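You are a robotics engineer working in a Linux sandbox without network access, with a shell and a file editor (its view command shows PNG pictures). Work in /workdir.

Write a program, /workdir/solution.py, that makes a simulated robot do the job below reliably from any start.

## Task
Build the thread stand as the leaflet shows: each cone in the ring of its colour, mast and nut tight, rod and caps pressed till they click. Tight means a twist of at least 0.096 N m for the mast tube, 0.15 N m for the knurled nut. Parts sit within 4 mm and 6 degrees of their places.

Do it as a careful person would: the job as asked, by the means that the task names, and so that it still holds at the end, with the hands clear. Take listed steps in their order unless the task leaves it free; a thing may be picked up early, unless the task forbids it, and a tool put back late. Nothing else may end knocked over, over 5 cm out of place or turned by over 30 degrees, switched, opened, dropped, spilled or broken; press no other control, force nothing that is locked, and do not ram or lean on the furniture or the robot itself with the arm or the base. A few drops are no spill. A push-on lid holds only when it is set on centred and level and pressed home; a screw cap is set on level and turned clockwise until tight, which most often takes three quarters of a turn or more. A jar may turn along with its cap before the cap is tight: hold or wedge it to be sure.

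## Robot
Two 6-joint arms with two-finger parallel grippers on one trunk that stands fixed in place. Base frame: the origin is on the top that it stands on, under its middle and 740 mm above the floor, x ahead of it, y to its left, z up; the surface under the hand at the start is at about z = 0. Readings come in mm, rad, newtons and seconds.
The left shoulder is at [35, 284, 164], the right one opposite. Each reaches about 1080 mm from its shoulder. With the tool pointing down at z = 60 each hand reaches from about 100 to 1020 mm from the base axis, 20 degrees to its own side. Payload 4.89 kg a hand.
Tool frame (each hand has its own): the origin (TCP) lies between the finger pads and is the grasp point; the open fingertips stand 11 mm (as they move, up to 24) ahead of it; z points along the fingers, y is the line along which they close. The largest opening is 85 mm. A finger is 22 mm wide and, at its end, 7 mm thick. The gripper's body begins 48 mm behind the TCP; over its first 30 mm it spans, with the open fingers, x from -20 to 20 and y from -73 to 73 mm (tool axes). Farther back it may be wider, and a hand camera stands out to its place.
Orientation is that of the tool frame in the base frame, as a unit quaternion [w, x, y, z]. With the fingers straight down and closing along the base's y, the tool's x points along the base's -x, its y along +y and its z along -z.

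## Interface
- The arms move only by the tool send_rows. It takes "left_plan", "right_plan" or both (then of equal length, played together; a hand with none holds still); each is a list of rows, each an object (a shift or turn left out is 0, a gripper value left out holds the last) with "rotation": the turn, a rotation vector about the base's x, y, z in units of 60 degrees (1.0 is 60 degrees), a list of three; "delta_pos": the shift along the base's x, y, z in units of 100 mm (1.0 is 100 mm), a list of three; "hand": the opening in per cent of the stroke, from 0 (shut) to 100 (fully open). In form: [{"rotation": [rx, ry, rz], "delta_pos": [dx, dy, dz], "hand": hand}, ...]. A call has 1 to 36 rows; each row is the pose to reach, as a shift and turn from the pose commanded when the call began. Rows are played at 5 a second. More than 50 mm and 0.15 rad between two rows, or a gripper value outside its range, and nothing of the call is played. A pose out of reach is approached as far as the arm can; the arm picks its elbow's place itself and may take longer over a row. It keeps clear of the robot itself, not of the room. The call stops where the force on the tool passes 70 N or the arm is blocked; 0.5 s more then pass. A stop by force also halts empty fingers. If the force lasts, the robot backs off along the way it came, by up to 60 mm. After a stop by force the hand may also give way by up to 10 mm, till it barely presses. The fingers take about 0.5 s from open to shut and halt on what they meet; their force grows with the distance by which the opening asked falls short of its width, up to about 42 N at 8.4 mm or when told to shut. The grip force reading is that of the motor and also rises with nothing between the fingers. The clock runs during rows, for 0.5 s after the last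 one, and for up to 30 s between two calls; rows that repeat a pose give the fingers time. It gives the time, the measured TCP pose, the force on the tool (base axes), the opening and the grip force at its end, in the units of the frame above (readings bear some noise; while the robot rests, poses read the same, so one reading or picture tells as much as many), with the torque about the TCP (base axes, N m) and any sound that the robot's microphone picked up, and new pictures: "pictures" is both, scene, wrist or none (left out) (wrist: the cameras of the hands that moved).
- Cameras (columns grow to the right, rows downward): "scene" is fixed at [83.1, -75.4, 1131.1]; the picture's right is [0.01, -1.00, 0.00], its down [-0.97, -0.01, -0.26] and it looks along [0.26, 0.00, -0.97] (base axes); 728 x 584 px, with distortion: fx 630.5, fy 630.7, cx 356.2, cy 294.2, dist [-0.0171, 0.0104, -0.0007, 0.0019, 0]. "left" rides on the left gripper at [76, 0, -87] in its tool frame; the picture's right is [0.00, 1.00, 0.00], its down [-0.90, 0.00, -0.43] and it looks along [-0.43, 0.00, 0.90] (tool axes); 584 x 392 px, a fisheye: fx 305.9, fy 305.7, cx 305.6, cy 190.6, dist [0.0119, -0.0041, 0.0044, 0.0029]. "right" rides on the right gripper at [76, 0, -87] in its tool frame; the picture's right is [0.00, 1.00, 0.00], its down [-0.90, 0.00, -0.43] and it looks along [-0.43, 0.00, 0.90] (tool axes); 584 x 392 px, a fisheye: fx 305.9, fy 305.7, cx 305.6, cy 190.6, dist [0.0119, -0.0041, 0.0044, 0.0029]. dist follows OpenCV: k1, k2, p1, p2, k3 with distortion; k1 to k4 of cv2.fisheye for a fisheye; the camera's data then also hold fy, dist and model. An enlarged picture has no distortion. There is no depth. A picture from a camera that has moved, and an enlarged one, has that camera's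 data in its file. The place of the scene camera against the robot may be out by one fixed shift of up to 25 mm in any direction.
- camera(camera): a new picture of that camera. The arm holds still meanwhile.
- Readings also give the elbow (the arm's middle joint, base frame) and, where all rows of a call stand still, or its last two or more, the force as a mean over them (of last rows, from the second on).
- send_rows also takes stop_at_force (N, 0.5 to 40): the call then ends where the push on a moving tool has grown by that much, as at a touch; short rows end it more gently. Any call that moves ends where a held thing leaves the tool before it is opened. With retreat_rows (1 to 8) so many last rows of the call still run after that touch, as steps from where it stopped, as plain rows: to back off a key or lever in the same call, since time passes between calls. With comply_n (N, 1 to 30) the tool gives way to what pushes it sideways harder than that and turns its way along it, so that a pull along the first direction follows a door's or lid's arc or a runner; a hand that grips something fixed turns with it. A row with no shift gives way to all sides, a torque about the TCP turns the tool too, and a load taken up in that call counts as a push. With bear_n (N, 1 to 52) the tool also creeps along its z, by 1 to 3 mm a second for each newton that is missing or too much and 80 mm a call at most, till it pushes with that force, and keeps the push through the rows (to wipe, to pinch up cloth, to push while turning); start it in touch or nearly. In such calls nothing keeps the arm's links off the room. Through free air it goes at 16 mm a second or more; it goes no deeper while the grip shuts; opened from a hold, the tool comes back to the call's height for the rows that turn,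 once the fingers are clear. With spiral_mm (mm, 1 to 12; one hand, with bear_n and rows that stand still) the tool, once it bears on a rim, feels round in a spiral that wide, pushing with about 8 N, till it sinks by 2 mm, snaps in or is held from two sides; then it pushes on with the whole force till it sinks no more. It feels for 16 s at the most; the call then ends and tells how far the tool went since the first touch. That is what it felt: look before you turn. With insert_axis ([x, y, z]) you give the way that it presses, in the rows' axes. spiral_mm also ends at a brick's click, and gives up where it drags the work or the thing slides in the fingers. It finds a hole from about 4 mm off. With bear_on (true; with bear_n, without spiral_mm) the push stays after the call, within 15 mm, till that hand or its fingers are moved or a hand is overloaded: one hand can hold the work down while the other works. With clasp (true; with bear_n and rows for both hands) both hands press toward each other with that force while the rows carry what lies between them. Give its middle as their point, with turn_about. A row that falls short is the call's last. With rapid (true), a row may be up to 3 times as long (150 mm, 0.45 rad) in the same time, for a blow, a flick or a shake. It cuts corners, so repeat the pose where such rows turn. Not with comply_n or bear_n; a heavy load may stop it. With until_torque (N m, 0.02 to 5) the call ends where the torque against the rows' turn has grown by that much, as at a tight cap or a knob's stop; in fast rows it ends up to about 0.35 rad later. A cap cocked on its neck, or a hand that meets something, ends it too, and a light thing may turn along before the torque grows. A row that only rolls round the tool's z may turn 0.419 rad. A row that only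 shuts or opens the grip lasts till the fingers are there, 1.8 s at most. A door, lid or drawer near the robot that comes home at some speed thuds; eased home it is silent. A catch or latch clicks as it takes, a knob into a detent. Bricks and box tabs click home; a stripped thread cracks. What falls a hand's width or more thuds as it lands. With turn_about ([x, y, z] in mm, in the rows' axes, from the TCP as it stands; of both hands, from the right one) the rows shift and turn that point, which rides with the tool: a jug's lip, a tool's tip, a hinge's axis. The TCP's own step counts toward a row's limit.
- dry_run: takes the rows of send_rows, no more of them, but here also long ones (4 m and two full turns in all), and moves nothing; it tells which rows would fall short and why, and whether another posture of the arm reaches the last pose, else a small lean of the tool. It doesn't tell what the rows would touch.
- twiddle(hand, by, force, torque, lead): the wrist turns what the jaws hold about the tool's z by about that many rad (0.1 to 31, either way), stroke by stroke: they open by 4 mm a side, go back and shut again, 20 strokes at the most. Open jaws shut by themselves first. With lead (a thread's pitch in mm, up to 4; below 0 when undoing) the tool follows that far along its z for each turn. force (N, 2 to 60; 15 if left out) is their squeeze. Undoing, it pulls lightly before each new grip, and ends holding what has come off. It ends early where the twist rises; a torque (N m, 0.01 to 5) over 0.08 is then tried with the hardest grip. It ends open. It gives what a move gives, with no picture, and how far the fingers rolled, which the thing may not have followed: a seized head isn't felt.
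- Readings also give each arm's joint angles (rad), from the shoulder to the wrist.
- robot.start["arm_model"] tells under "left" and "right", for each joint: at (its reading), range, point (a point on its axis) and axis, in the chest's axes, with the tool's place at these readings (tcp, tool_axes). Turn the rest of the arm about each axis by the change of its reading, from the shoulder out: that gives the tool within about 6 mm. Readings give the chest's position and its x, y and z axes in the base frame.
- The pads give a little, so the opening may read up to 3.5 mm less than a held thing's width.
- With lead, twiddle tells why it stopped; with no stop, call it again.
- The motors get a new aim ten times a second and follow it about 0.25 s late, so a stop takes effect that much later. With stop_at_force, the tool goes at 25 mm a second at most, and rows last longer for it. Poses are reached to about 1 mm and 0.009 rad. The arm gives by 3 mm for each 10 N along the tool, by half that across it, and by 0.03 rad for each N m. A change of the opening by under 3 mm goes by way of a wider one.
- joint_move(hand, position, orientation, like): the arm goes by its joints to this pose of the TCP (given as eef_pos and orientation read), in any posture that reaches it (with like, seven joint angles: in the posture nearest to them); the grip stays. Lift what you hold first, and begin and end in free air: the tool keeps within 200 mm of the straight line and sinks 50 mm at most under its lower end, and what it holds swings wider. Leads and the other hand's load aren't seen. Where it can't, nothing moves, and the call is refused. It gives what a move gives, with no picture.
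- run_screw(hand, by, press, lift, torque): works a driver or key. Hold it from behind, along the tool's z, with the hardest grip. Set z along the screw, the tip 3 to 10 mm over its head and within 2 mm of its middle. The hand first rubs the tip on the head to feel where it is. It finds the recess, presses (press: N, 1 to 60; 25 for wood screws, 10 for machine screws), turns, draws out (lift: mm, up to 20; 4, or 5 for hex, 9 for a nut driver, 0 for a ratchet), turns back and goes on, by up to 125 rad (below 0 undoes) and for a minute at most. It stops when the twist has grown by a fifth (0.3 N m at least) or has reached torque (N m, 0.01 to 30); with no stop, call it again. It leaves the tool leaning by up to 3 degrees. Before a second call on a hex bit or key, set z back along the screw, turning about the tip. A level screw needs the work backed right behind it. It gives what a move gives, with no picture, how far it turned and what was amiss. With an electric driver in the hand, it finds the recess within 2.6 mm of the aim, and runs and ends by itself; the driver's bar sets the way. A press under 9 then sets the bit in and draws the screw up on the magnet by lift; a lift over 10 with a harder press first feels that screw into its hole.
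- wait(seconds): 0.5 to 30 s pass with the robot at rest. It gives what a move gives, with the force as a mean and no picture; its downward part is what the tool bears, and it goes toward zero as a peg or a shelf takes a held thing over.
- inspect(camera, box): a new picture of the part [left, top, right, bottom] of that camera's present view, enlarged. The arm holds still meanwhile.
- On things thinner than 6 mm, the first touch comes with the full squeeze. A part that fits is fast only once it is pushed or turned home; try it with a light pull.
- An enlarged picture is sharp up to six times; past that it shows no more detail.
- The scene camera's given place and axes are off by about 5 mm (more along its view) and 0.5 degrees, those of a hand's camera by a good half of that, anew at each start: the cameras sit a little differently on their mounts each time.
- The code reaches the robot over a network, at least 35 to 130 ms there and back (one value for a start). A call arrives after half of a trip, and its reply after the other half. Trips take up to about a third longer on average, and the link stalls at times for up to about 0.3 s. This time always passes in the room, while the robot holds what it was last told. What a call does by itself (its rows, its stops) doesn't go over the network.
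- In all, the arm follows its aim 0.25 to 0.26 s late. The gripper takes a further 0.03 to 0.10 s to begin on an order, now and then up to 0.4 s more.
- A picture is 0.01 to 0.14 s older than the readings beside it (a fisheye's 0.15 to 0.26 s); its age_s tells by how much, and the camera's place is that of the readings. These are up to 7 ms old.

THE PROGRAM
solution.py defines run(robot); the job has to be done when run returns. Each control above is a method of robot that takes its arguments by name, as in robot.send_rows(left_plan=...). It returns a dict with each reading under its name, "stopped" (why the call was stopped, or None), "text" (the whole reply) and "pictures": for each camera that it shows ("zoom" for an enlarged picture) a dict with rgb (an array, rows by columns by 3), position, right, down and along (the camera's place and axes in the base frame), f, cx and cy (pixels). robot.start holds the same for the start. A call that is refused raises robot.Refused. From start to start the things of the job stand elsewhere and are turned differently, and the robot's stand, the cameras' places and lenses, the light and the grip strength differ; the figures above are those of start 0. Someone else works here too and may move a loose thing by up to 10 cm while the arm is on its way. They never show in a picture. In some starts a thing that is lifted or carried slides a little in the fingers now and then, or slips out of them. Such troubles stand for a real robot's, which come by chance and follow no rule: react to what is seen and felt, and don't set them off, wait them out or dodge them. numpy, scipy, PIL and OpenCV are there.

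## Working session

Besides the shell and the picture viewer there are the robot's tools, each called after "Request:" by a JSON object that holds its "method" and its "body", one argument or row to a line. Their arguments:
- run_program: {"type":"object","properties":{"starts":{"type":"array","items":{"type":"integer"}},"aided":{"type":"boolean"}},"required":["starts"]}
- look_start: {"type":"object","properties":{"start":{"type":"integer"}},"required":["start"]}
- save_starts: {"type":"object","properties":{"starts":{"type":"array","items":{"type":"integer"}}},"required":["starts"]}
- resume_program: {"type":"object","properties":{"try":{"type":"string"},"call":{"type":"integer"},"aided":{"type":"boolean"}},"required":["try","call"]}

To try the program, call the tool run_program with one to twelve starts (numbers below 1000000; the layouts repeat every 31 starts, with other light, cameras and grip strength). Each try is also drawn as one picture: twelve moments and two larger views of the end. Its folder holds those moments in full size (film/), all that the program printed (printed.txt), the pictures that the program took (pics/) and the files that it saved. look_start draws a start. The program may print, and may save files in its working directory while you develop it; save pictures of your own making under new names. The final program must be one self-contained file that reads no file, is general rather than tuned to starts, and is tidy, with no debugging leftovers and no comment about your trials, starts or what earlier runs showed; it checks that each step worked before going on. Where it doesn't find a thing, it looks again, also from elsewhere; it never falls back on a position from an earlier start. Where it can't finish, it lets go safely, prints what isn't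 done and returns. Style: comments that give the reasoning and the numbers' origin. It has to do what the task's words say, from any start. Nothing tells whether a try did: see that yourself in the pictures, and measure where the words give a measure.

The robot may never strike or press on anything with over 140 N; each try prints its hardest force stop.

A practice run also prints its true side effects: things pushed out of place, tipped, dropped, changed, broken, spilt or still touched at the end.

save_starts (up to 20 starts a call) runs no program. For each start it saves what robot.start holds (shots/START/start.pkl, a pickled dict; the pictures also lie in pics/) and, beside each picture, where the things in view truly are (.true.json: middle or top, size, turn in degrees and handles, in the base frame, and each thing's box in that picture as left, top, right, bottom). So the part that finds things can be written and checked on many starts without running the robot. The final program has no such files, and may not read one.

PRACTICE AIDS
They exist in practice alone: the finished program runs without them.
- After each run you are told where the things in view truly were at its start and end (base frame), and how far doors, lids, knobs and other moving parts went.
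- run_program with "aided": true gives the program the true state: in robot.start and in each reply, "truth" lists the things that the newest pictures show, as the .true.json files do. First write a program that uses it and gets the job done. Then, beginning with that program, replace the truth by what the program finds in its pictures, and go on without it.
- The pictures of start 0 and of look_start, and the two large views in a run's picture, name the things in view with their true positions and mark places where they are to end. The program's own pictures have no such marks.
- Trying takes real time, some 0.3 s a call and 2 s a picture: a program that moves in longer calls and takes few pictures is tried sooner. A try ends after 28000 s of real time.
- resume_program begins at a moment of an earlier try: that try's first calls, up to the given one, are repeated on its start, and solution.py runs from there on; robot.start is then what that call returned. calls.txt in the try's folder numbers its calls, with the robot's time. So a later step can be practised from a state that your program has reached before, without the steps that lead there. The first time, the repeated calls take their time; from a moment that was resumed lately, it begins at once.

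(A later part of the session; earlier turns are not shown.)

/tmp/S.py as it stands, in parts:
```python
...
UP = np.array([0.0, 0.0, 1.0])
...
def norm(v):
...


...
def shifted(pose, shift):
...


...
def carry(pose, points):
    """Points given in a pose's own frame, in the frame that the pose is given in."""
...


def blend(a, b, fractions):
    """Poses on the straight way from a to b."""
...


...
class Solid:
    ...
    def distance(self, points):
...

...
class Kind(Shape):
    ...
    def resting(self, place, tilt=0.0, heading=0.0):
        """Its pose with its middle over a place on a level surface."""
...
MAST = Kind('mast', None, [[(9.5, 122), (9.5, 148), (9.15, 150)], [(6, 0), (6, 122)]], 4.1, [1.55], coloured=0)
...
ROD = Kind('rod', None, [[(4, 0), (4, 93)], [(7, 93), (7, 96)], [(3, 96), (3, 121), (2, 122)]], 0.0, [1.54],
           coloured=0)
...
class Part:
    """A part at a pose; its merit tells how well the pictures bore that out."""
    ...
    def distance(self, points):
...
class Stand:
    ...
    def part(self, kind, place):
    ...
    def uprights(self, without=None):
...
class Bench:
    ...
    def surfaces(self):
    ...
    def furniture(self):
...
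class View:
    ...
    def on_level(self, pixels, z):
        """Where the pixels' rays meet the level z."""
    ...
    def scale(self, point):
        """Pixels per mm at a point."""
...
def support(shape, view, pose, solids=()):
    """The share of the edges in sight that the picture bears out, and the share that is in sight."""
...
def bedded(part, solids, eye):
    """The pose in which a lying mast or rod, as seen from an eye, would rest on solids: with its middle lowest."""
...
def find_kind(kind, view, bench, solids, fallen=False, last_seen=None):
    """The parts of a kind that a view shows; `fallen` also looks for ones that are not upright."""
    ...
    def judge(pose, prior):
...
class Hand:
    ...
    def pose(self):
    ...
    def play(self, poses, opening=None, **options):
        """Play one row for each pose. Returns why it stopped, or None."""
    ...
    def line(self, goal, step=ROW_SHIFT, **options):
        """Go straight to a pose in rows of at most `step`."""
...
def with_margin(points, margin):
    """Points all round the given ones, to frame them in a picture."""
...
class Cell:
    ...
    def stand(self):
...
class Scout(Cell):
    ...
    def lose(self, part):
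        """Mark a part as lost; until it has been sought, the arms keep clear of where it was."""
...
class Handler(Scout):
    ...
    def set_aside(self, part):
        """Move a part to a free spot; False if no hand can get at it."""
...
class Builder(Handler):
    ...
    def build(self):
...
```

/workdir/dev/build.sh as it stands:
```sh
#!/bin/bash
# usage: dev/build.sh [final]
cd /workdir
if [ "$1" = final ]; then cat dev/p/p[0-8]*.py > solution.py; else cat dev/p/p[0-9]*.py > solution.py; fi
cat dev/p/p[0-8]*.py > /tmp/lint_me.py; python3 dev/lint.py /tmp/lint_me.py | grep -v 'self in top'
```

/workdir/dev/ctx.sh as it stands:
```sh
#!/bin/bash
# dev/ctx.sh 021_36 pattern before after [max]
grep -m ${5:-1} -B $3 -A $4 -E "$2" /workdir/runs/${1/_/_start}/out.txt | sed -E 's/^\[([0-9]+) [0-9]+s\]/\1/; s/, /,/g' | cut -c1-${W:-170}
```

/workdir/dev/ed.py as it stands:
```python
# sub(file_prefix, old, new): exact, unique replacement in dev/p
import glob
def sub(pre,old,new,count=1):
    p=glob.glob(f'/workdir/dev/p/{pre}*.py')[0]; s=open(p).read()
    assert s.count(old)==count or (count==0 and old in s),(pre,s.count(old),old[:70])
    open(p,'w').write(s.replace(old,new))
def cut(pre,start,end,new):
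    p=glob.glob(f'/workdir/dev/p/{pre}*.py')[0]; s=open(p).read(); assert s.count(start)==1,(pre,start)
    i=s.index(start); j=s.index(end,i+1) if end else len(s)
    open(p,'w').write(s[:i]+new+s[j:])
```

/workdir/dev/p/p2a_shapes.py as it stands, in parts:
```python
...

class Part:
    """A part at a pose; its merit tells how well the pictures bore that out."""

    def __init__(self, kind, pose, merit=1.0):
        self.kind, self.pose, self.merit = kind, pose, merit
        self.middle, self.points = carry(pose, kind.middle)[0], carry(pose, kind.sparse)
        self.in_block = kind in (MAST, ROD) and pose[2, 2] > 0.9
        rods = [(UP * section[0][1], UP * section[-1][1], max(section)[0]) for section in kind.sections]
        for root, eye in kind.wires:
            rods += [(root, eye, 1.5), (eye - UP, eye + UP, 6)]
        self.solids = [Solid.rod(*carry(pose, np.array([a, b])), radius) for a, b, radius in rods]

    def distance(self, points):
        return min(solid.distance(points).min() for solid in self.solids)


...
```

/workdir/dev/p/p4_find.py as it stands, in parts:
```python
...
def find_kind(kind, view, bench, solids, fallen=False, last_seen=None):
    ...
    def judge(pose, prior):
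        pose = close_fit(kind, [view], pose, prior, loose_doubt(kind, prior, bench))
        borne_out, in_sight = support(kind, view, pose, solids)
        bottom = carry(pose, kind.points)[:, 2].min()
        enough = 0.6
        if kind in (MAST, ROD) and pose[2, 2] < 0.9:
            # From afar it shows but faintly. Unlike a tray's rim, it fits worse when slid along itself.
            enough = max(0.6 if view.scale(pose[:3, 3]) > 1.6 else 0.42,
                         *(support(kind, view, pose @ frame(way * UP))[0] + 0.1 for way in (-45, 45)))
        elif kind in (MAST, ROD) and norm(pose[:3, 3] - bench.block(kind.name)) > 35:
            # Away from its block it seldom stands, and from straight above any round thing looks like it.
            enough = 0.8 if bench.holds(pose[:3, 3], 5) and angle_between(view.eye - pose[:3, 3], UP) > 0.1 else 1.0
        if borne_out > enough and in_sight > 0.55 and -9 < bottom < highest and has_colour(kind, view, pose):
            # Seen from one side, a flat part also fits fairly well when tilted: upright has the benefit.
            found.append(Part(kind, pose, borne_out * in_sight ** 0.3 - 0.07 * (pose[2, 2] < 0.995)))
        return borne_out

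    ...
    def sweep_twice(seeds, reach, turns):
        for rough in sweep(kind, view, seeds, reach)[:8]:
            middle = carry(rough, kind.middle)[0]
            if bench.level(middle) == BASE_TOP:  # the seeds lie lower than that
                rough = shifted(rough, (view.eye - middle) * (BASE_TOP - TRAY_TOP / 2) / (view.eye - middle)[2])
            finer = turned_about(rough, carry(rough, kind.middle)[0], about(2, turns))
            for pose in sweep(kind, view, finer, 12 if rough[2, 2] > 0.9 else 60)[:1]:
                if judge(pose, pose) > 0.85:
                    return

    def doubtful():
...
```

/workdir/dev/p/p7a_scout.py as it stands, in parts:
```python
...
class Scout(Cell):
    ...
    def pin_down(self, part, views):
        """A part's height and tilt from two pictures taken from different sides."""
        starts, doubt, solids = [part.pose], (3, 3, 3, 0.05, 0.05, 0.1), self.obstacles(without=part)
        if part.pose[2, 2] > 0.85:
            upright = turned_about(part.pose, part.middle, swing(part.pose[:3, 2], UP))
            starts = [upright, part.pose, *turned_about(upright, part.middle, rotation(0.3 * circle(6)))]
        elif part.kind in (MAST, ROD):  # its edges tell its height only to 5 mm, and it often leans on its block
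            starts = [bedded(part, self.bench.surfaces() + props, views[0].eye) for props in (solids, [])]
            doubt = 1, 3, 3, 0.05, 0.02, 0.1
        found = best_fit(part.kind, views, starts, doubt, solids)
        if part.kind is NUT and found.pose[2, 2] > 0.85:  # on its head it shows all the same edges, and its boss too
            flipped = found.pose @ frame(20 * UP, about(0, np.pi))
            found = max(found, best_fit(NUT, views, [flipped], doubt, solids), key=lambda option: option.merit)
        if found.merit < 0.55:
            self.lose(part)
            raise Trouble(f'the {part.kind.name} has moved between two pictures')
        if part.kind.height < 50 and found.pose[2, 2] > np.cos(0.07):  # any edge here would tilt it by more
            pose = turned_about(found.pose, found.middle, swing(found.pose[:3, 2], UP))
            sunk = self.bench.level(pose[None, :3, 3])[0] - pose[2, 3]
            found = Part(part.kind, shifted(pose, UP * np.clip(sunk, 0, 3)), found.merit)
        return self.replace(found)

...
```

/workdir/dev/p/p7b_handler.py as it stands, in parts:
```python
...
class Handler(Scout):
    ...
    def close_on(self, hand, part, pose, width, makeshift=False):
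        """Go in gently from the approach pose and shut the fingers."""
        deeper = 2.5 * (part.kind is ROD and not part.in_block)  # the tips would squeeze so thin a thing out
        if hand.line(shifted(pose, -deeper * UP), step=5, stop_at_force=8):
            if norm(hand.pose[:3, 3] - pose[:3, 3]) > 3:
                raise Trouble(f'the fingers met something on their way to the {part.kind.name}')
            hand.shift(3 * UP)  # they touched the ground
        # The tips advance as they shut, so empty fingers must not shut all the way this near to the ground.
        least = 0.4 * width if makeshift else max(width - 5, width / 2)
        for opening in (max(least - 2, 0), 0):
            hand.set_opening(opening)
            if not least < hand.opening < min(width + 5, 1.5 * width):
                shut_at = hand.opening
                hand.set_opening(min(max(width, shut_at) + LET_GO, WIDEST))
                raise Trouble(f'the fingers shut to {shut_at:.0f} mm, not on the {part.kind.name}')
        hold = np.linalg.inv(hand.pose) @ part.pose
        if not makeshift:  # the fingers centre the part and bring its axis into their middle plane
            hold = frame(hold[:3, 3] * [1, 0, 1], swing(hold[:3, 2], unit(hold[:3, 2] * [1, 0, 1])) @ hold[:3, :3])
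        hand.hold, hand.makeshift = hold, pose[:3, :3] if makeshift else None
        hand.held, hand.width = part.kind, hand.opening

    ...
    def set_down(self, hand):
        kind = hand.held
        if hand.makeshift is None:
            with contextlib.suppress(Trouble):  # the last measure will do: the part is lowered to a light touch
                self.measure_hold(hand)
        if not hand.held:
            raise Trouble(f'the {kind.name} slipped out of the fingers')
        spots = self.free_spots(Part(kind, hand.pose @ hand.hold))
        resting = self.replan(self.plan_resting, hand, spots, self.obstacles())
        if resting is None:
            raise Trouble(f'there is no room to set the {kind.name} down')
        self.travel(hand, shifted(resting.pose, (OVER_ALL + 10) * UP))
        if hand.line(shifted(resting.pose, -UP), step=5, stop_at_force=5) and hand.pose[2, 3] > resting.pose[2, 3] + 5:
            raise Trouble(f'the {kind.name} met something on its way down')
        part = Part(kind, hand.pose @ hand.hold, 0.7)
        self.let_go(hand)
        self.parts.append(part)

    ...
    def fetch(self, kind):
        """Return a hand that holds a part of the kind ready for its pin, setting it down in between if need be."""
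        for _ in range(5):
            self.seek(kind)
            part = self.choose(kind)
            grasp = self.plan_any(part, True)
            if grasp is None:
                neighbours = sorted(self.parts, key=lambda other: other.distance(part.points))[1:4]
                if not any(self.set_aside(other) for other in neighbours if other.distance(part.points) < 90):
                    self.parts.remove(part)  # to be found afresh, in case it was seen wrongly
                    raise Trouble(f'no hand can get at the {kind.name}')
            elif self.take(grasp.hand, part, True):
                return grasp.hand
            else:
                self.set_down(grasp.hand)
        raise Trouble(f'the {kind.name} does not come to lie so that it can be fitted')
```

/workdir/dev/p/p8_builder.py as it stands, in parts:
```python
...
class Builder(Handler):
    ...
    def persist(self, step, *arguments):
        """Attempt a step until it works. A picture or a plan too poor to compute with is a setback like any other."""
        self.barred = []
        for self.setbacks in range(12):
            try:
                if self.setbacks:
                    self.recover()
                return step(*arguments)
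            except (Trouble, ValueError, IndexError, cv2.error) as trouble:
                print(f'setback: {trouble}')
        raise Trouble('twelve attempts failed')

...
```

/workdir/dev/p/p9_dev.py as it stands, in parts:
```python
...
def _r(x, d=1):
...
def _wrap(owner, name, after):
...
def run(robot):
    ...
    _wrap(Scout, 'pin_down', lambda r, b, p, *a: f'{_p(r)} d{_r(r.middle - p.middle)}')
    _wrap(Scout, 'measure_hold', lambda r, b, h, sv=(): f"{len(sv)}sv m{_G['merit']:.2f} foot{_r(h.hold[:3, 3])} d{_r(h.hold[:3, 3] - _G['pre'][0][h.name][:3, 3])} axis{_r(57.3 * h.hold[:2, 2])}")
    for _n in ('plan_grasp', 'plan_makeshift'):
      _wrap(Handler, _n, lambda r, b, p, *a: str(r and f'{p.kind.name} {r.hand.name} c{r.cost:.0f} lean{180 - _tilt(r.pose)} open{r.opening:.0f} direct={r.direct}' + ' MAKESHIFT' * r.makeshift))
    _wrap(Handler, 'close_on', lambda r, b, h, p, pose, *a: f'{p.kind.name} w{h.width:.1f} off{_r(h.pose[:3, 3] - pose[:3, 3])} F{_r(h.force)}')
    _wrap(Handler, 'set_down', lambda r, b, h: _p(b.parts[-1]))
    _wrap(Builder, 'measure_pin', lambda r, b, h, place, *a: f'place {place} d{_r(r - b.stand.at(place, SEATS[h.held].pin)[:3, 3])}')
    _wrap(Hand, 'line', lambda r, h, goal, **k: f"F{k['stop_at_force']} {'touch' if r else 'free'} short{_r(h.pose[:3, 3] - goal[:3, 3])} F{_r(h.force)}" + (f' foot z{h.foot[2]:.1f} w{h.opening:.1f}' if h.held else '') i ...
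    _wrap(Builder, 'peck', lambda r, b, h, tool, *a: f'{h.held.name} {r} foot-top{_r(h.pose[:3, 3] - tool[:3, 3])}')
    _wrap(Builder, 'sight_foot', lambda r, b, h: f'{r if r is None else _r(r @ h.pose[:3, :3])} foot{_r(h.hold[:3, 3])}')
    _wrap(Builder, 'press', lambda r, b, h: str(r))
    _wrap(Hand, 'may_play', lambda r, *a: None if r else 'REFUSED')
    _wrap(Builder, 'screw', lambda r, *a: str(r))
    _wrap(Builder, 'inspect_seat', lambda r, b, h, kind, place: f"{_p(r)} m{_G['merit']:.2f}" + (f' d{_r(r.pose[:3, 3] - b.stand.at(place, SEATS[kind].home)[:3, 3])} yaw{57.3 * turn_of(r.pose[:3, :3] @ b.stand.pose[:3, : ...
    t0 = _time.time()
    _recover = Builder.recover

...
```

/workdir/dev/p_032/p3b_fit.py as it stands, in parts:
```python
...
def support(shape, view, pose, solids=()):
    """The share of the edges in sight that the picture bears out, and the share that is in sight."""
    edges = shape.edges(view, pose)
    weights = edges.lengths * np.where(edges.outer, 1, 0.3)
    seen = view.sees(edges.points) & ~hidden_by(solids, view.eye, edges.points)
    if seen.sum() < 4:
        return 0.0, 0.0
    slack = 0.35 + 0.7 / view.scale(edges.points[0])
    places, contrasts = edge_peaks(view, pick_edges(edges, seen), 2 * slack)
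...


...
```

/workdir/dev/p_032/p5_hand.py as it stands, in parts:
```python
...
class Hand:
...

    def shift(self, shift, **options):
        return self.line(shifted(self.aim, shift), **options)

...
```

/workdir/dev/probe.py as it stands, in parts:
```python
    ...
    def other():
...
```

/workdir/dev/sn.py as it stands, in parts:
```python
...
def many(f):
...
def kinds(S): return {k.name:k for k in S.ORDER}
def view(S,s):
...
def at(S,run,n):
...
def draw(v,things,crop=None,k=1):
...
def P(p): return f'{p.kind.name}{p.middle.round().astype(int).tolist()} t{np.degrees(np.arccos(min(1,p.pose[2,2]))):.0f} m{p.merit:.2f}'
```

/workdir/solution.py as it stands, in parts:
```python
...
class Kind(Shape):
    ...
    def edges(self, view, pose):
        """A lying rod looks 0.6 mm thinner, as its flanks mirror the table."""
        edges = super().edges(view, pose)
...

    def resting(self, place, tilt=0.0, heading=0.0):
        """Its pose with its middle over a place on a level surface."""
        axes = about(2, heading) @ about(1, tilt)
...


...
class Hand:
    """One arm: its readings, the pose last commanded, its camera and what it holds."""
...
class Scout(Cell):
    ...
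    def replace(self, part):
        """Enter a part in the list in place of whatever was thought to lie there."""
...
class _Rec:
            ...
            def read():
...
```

```bash
cd /workdir; python3 dev/calls.py 034_198 343 347; python3 dev/calls.py 034_198 376 379; W=130 dev/ctx.sh 034_198 "close_on rod" 2 0 | sed -n 4,12p; grep -h "^\[340 \|^\[372 " runs/034_start198/out.txt | tail -4 | cut -c1-100; python3 - <<'E'
import sys; sys.path.insert(0,'/workdir/dev')
from sn import many
for c in many('/workdir/runs/034_start198/calls.pkl'):
    if c[0]==344: print(c[3]['text'][:700])
E
echo; grep -h "line F8 touch" runs/02[4-9]*/out.txt runs/03*/out.txt | grep -v foot | sed -E 's/.*short//' | tr -d ' ' | tr '\n' ' ' | cut -c1-1500;  python3 dev/show.py 520 3 034_133:121+,126+,771+
```

```text
343 dry_run r (7, array([  27.3,  -10.6, -121.5]), None)      every row is in reach
344 send_rows r (25, array([  26.8,  -10.4, -121.7]), None) {'stop_at_force': 8} [406.1, -464.4, 25.9] [-0.2, -0.8, 0.7] 25.1  stopped in row 25 (right hand): the force on the tool passed its limit at 70 N (the readings are from after the stop); the commanded pose is now the measured one
345 send_rows r (1, array([0., 0., 3.]), None)  [407.0, -464.4, 28.7] [0.2, 0.1, 0.4] 25.1  
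346 send_rows r (1, array([0., 0., 0.]), 1.0000000000000002)  [407.0, -464.4, 28.7] [0.5, -0.3, 0.4] 5.0  
347 send_rows r (1, array([0., 0., 0.]), 0.0)  [407.0, -464.4, 28.7] [-0.4, -0.6, 0.1] 5.0  
376 send_rows r (23, array([  -2.4,    5.2, -113.4]), None) {'stop_at_force': 8} [331.5, -271.3, 32.6] [0.0, 0.7, 1.2] 25.6  stopped in row 23 (right hand): the force on the tool changed by as much as was asked; the commanded pose now lies on the row's line, as far along as the tool got
377 send_rows r (1, array([0., 0., 3.]), None)  [332.7, -271.7, 35.5] [-0.5, 0.3, 1.0] 25.6  
378 send_rows r (1, array([0., 0., 0.]), 1.0000000000000002)  [332.6, -271.7, 35.5] [-0.4, -0.6, 0.2] 5.2  
379 send_rows r (1, array([0., 0., 0.]), 0.0)  [332.7, -271.7, 35.5] [-0.3, 0.9, -0.3] 5.2  
[340 687s] pin_down rod[457, -483, 7] t89 m0.85 d[-0.4, 0.2, -4.9] 
[340 687s] plan_grasp rod right c52 lean14 open26 direct=True 
[372 759s] pin_down rod[380, -278, 13] t88 m0.83 d[0.5, -0.1, 3.8] 
[372 759s] plan_grasp rod right c80 lean3 open26 direct=True 
time: 695.2
left_eef_pos: [444.9, 307.3, 419.4]
left_orientation: [-0.001, -0.031, 1.0, 0.001]
left_ft_force: [-0.2, 0.0, -0.6]
left_moment: [0.01, 0.01, 0.02]
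left_grip_width: 85.0
left_grip_force: 0.1
left_joint angles: [-0.056, -0.248, 0.0, 1.599, 1.349, 1.573, 0.005]
left_elbow: [-43.2, 408.0, 577.0]
right_eef_pos: [406.1, -464.4, 25.9]
right_orientation: [0.116, 0.171, 0.978, -0.025]
right_ft_force: [-0.2, -0.8, 0.7]
right_moment: [0.01, 0.0, -0.01]
right_grip_width: 25.1
right_grip_force: 0.0
right_joint angles: [-0.552, -0.024, 0.0, 2.704, 2.913, 1.531, -0.201]
right_elbow: [52.8, -407.4, 590.7]
right joints allow a turn about the tool's z of: [3.142, -2.793]
chest position: [-0.2, -0

[-0.0,-0.3,2.4]F[-0.1,-0.3,1.2] [0.6,1.3,9.9]F[0.5,0.8,1.5] [-0.3,-0.5,0.9]F[-0.2,1.0,1.6] [0.0,0.1,9.6]F[-0.8,-0.1,3.3] [-0.1,1.0,1.6]F[-0.5,0.1,1.0] [-0.2,0.2,1.3]F[-0.2,-0.8,0.7] [-0.8,0.9,0.6]F[0.0,0.7,1.2] [-0.5,1.0,1.6]F[-0.1,-1.6,0.8] 
```

View /tmp/m.png

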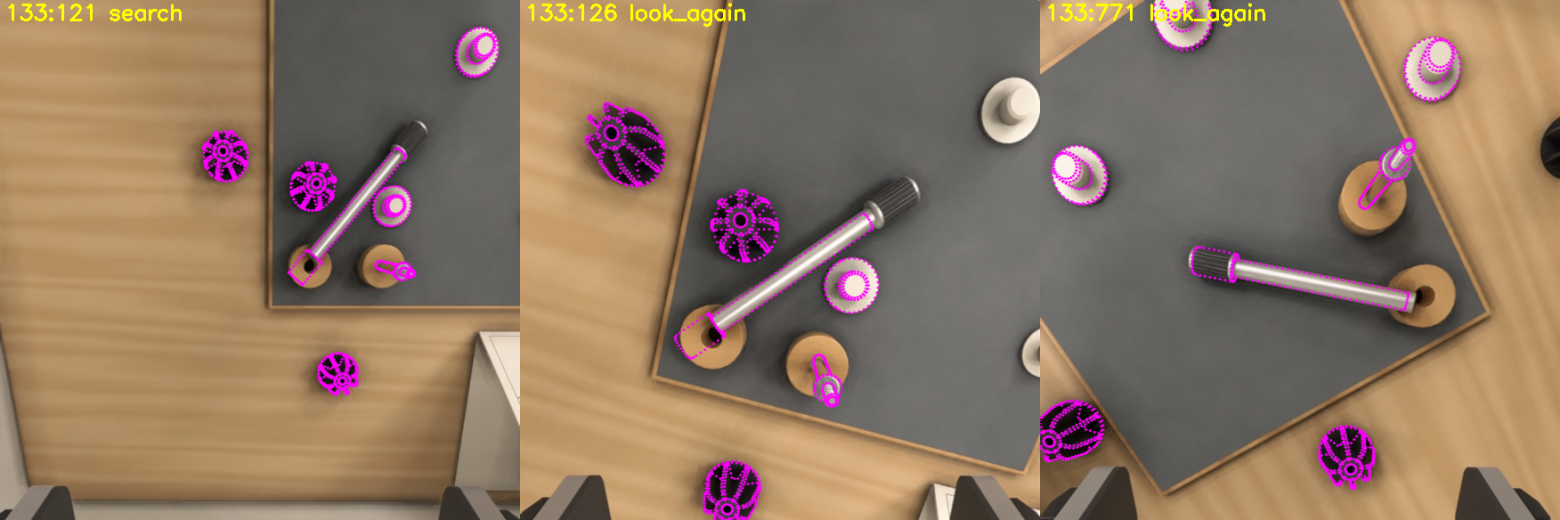

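```bash
cd /workdir; python3 - <<'E'
import sys; sys.path.insert(0,'/workdir/dev')
from ed import *
sub('p4','''        borne_out, in_sight = support(kind, view, pose, solids)
        bottom = carry(pose, kind.points)[:, 2].min()
        enough = 0.6
        if kind in (MAST, ROD) and pose[2, 2] < 0.9:
''','''        points, toppled = carry(pose, kind.points), kind in (MAST, ROD) and pose[2, 2] < 0.9
        # What a toppled mast or rod seems to run into is under it, and hides nothing.
        screens = [solid for solid in solids if not (toppled and solid.distance(points).min() < -3)]
        borne_out, in_sight = support(kind, view, pose, screens)
        bottom, enough = points[:, 2].min(), 0.6
        if toppled:
''')
sub('p4','''                if judge(pose, pose) > 0.85:
                    return
''','''                if kind in (MAST, ROD) and pose[2, 2] < 0.2:
                    judge(*2 * [bedded(Part(kind, pose), bench.surfaces() + solids, view.eye)])
                if judge(pose, pose) > 0.85:
                    return
''')
sub('p4','''                    judge(*2 * [bedded(Part(kind, pose), bench.surfaces() + solids, view.eye)])
''','''                    propped = bedded(Part(kind, pose), bench.surfaces() + solids, view.eye)
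                    judge(propped, propped)
''')
sub('p5','''    def shift(self, shift, **options):''','''    def approach(self, goal, force):
        """Go to a pose unless something is met; the last mm slowly, or a fingertip would knock hard on the table."""
        length = max(norm(goal[:3, 3] - self.aim[:3, 3]), 8)
        still_to_go = np.r_[np.arange(length - 5, 8, -5), 6, 4.5, 3, 1.5, 0]
        return self.play(blend(self.aim, goal, 1 - still_to_go / length), stop_at_force=force)

    def shift(self, shift, **options):''')
sub('p7b','if hand.line(shifted(pose, -deeper * UP), step=5, stop_at_force=8):','if hand.approach(shifted(pose, -deeper * UP), 8):')
sub('p7b','''        if hand.line(shifted(resting.pose, -UP), step=5, stop_at_force=5) and hand''','''        if hand.approach(shifted(resting.pose, -UP), 5) and hand''')
sub('p7b','''                neighbours = sorted(self.parts, key=lambda other: other.distance(part.points))[1:4]
                if not any(self.set_aside(other) for other in neighbours if other.distance(part.points) < 90):
                    self.parts.remove(part)  # to be found afresh, in case it was seen wrongly
''','''                # The hand widens upward, so a tall neighbour hinders it from farther off.
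                neighbours = sorted(self.parts, key=lambda other: other.distance(part.points))[1:4]
                if not any(self.set_aside(other) for other in neighbours
                           if other.distance(part.points) < 30 + 0.6 * other.kind.height):
                    self.lose(part)  # to be found afresh, in case it was seen wrongly
''')
sub('p8','(Trouble, ValueError, IndexError, cv2.error)','(Trouble, ValueError, LookupError, cv2.error)')
sub('p9','''    _wrap(Builder, 'peck',''','''    _wrap(Hand, 'approach', lambda r, h, goal, f: f"F{f} {'touch' if r else 'free'} short{_r(h.pose[:3, 3] - goal[:3, 3])} F{_r(h.force)}")
    _wrap(Builder, 'peck',''')
E
cat > /tmp/t6.py <<'E'
import sys,time; sys.path.insert(0,'/workdir/dev')
from sn import *
import multiprocessing as mp
S=build(); K=kinds(S)
J=[('034_133','mast',n) for n in(121,126,158,202,767,771,801,825,829,833)]+[('033_188','mast',n) for n in(148,154,158)]+[('033_188','rod',n) for n in(313,318,326,336,345,357)]+[('033_200','rod',n) for n in(266,356,464)]+[('031_188','rod',840),('031_203','rod',842),('026_105','mast',183),('028_139','mast',187)]
def job(j):
    s,v,b,h=at(S,j[0],j[2]); t=time.time(); r=S.find_kind(K[j[1]],v,b.bench,b.bench.furniture()+b.stand.uprights(),True)
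    c=r[0].middle if r else v.on_level(v.size/2,8)
    im=draw(v,[(p.kind,p.pose) for p in r],S.with_margin(c[None],90)); im=cv2.resize(im,(220,220),interpolation=cv2.INTER_AREA)
    cv2.putText(im,f"{j[2]} "+(P(r[0]).split('] ')[1] if r else 'none'),(2,14),0,.5,(255,255,0),1)
    return im
with mp.Pool(2) as p: ims=p.map(job,J,1)
ims+=[ims[0]*0]*(-len(ims)%7)
cv2.imwrite('/tmp/m.png',np.vstack([np.hstack(ims[i:i+7]) for i in range(0,len(ims),7)])[...,::-1])
E
export OMP_NUM_THREADS=1 OPENBLAS_NUM_THREADS=1; time python3 /tmp/t6.py
```

```text
real	1m11.775s
user	2m16.996s
sys	0m0.852s
```

View /tmp/m.png

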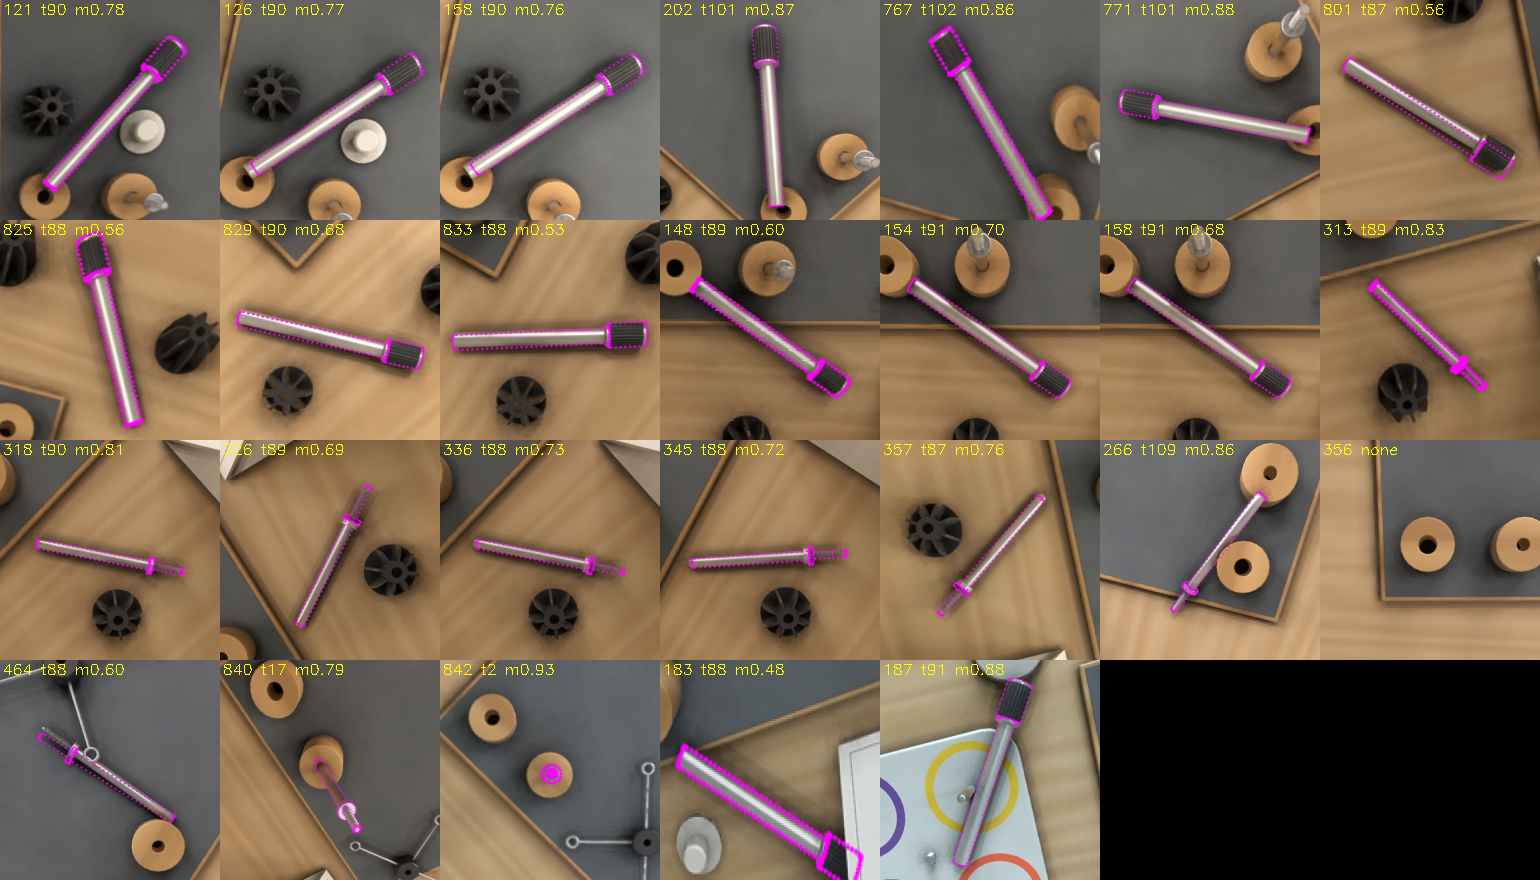

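```bash
cd /workdir; python3 - <<'E'
import sys; sys.path.insert(0,'/workdir/dev')
from ed import *
cut('p2a','''        """A lying rod looks 0.6 mm''','''    def resting(self''','''        """The shaft of a lying mast or rod looks 8 % thinner, as its flanks mirror the table."""
        edges = super().edges(view, pose)
        if self not in (MAST, ROD) or pose[2, 2] > 0.5:
            return edges
        radii = norm((edges.points - pose[:3, 3]) @ pose[:3, :2])
        return edges._replace(points=edges.points - (0.08 * radii * (radii < 7.5))[:, None] * edges.normals)

''')
s=open('/tmp/t6.py').read()
s=s.replace("    return im\n","    return f\"{j[2]}:\"+(P(r[0]).split('] ')[1] if r else 'none')\n")
s=s[:s.index('ims+=')]+"print(' | '.join(ims))\n"
open('/tmp/t7.py','w').write(s)
E
export OMP_NUM_THREADS=1 OPENBLAS_NUM_THREADS=1; python3 /tmp/t7.py; python3 /tmp/t5.py | cut -c5- | sed -E 's/(rod|mast)\[[^|]*\| //' | tr -d ',' | tr '\n' '|'
dev/build.sh final; wc -l solution.py; tail -14 solution.py; grep -nE "open\(|pickle|truth|_log" solution.py
```

```text
121:t90 m0.79 | 126:t101 m0.80 | 158:t93 m0.80 | 202:t101 m0.74 | 767:t103 m0.73 | 771:t103 m0.67 | 801:t90 m0.84 | 825:t87 m0.57 | 829:t87 m0.87 | 833:t89 m0.67 | 148:t90 m0.76 | 154:t90 m0.75 | 158:t91 m0.77 | 313:t89 m0.83 | 318:t88 m0.80 | 326:t90 m0.69 | 336:t89 m0.73 | 345:t88 m0.77 | 357:t89 m0.74 | 266:t110 m0.85 | 356:none | 464:t88 m0.66 | 840:t17 m0.79 | 842:t2 m0.93 | 183:t90 m0.50 | 187:t91 m0.75
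200 134 mast[290 -229 15] t90 m0.67|200 158 mast[284 -87 17] t89 m0.75|200 270 rod[444 -266 27] t108 m0.81|200 286 rod[434 -263 14] t87 m0.80|200 318 rod[492 -264 27] t107 m0.85|200 335 rod[492 -264 27] t108 m0.84|200 369 rod[437 -155 14] t90 m0.85|200 395 rod[249 -71 14] t92 m0.74|200 472 rod[409 -170 15] t87 m0.67|200 493 rod[409 -169 14] t88 m0.82|200 517 rod[458 -389 7] t89 m0.86|200 553 rod[340 -294 14] t90 m0.77|200 585 rod[428 -174 15] t89 m0.88|188 162 mast[519 -188 27] t103 m0.76|188 191 mast[433 -378 9] t89 m0.74|126 129 mast[405 -322 11] t92 m0.64|126 169 mast[542 -211 27] t103 m0.73|126 195 mast[436 -378 9] t88 m0.64|126 310 rod[400 -245 14] t88 m0.75|126 340 rod[444 -370 6] t88 m0.63|126 372 rod[410 -115 14] t87 m0.78|126 467 rod[264 -110 14] t88 m0.92|126 498 rod[260 -140 13] t88 m0.86|185 142 mast[504 -201 14] t91 m0.74|185 169 mast[447 -387 9] t88 m0.77|185 203 mast[400 -220 31] t101 m0.83|long lines: []
2436 solution.py
                self.persist(step, hand, *rest)
            except Trouble as trouble:
                print(f'The {hand.name} hand could not withdraw: {trouble}.')


def run(robot):
    builder = Builder(robot)
    try:
        builder.build()
        print('The thread stand is built.')
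    except Trouble as trouble:
        print(f'Stopped: {trouble}. Not in place:', ', '.join(kind.name for kind in builder.to_do) or 'guide')
    if builder.stand:
        builder.withdraw()
```

```bash
cd /workdir; python3 - <<'E'
import sys; sys.path.insert(0,'/workdir/dev')
from ed import *
sub('p2a','''        """The shaft of a lying mast or rod looks 8 % thinner, as its flanks mirror the table."""
        edges = super().edges(view, pose)
        if self not in (MAST, ROD) or pose[2, 2] > 0.5:
''','''        """The shaft of a lying mast or rod looks up to 12 % thinner, as its flanks mirror the table."""
        edges = super().edges(view, pose)
        if not toppled(self, pose):
''')
sub('p2a','(0.08 * radii','(0.06 * radii')
sub('p2a','''class Part:
''','''def toppled(kind, pose):
    """Whether it is a mast or rod that lies."""
    return kind in (MAST, ROD) and pose[2, 2] < 0.9


class Part:
''')
sub('p2a','self.in_block = kind in (MAST, ROD) and pose[2, 2] > 0.9','self.in_block = kind in (MAST, ROD) and not toppled(kind, pose)')
sub('p3b','slack = 0.35 + 0.7 / view.scale(edges.points[0])','slack = (0.55 if toppled(shape, pose) else 0.35) + 0.7 / view.scale(edges.points[0])')
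sub('p4','''    if kind in (MAST, ROD) and pose[2, 2] < 0.9:
        # Lying metal''','''    if toppled(kind, pose):
        # Lying metal''')
cut('p4','''        points, toppled = carry''','''            # From afar it shows''','''        points = carry(pose, kind.points)
        # What a toppled mast or rod seems to run into is under it, and hides nothing.
        screens = [solid for solid in solids if not (toppled(kind, pose) and solid.distance(points).min() < -3)]
        borne_out, in_sight = support(kind, view, pose, screens)
        bottom, enough = points[:, 2].min(), 0.6
        if toppled(kind, pose):
''')
sub('p4','if kind in (MAST, ROD) and pose[2, 2] < 0.2:','if toppled(kind, pose):')
sub('p7a','elif part.kind in (MAST, ROD):  # its edges tell its height only to 5 mm, and it often leans on its block','elif part.kind in (MAST, ROD):  # its edges tell its height only to 5 mm, and it may lean on its block')
E
export OMP_NUM_THREADS=1 OPENBLAS_NUM_THREADS=1; python3 /tmp/t7.py; python3 /tmp/t5.py | cut -c5- | sed -E 's/(rod|mast)\[[^|]*\| //' | tr -d ',' | tr '\n' '|'; dev/build.sh final
```

```text
121:t91 m0.82 | 126:t101 m0.84 | 158:t93 m0.84 | 202:t102 m0.87 | 767:t102 m0.85 | 771:t102 m0.86 | 801:t89 m0.86 | 825:t88 m0.61 | 829:t86 m0.88 | 833:t89 m0.73 | 148:t103 m0.78 | 154:t90 m0.77 | 158:t91 m0.77 | 313:t89 m0.84 | 318:t89 m0.83 | 326:t88 m0.75 | 336:t88 m0.77 | 345:t89 m0.76 | 357:t88 m0.78 | 266:t110 m0.88 | 356:none | 464:t88 m0.74 | 840:t17 m0.79 | 842:t2 m0.93 | 183:t86 m0.55 | 187:t91 m0.88
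200 134 mast[290 -229 14] t90 m0.84|200 158 mast[285 -87 17] t89 m0.91|200 270 rod[444 -265 28] t107 m0.91|200 286 rod[434 -263 14] t87 m0.86|200 318 rod[492 -264 27] t108 m0.91|200 335 rod[492 -264 27] t108 m0.91|200 369 rod[437 -156 14] t91 m0.92|200 395 rod[249 -72 14] t91 m0.82|200 472 rod[409 -170 15] t87 m0.75|200 493 rod[409 -169 13] t87 m0.88|200 517 rod[458 -389 7] t89 m0.91|200 553 rod[340 -294 14] t90 m0.82|200 585 rod[428 -174 14] t89 m0.91|188 162 mast[519 -188 26] t103 m0.83|188 191 mast[433 -378 9] t89 m0.84|126 129 mast[405 -322 11] t92 m0.76|126 169 mast[542 -211 27] t103 m0.83|126 195 mast[436 -378 9] t88 m0.75|126 310 rod[400 -245 14] t87 m0.86|126 340 rod[444 -370 7] t88 m0.74|126 372 rod[410 -115 14] t87 m0.87|126 467 rod[264 -110 14] t88 m0.94|126 498 rod[260 -140 13] t87 m0.92|185 142 mast[504 -201 14] t91 m0.84|185 169 mast[447 -387 9] t88 m0.85|185 203 mast[400 -220 31] t101 m0.88|long lines: []
```

```bash
cd /workdir; cp -r dev/p dev/p_035; cp solution.py dev/final_035.py; md5sum solution.py
```

```text
875430ef4f69717142c87d16f8b33b32  solution.py
```

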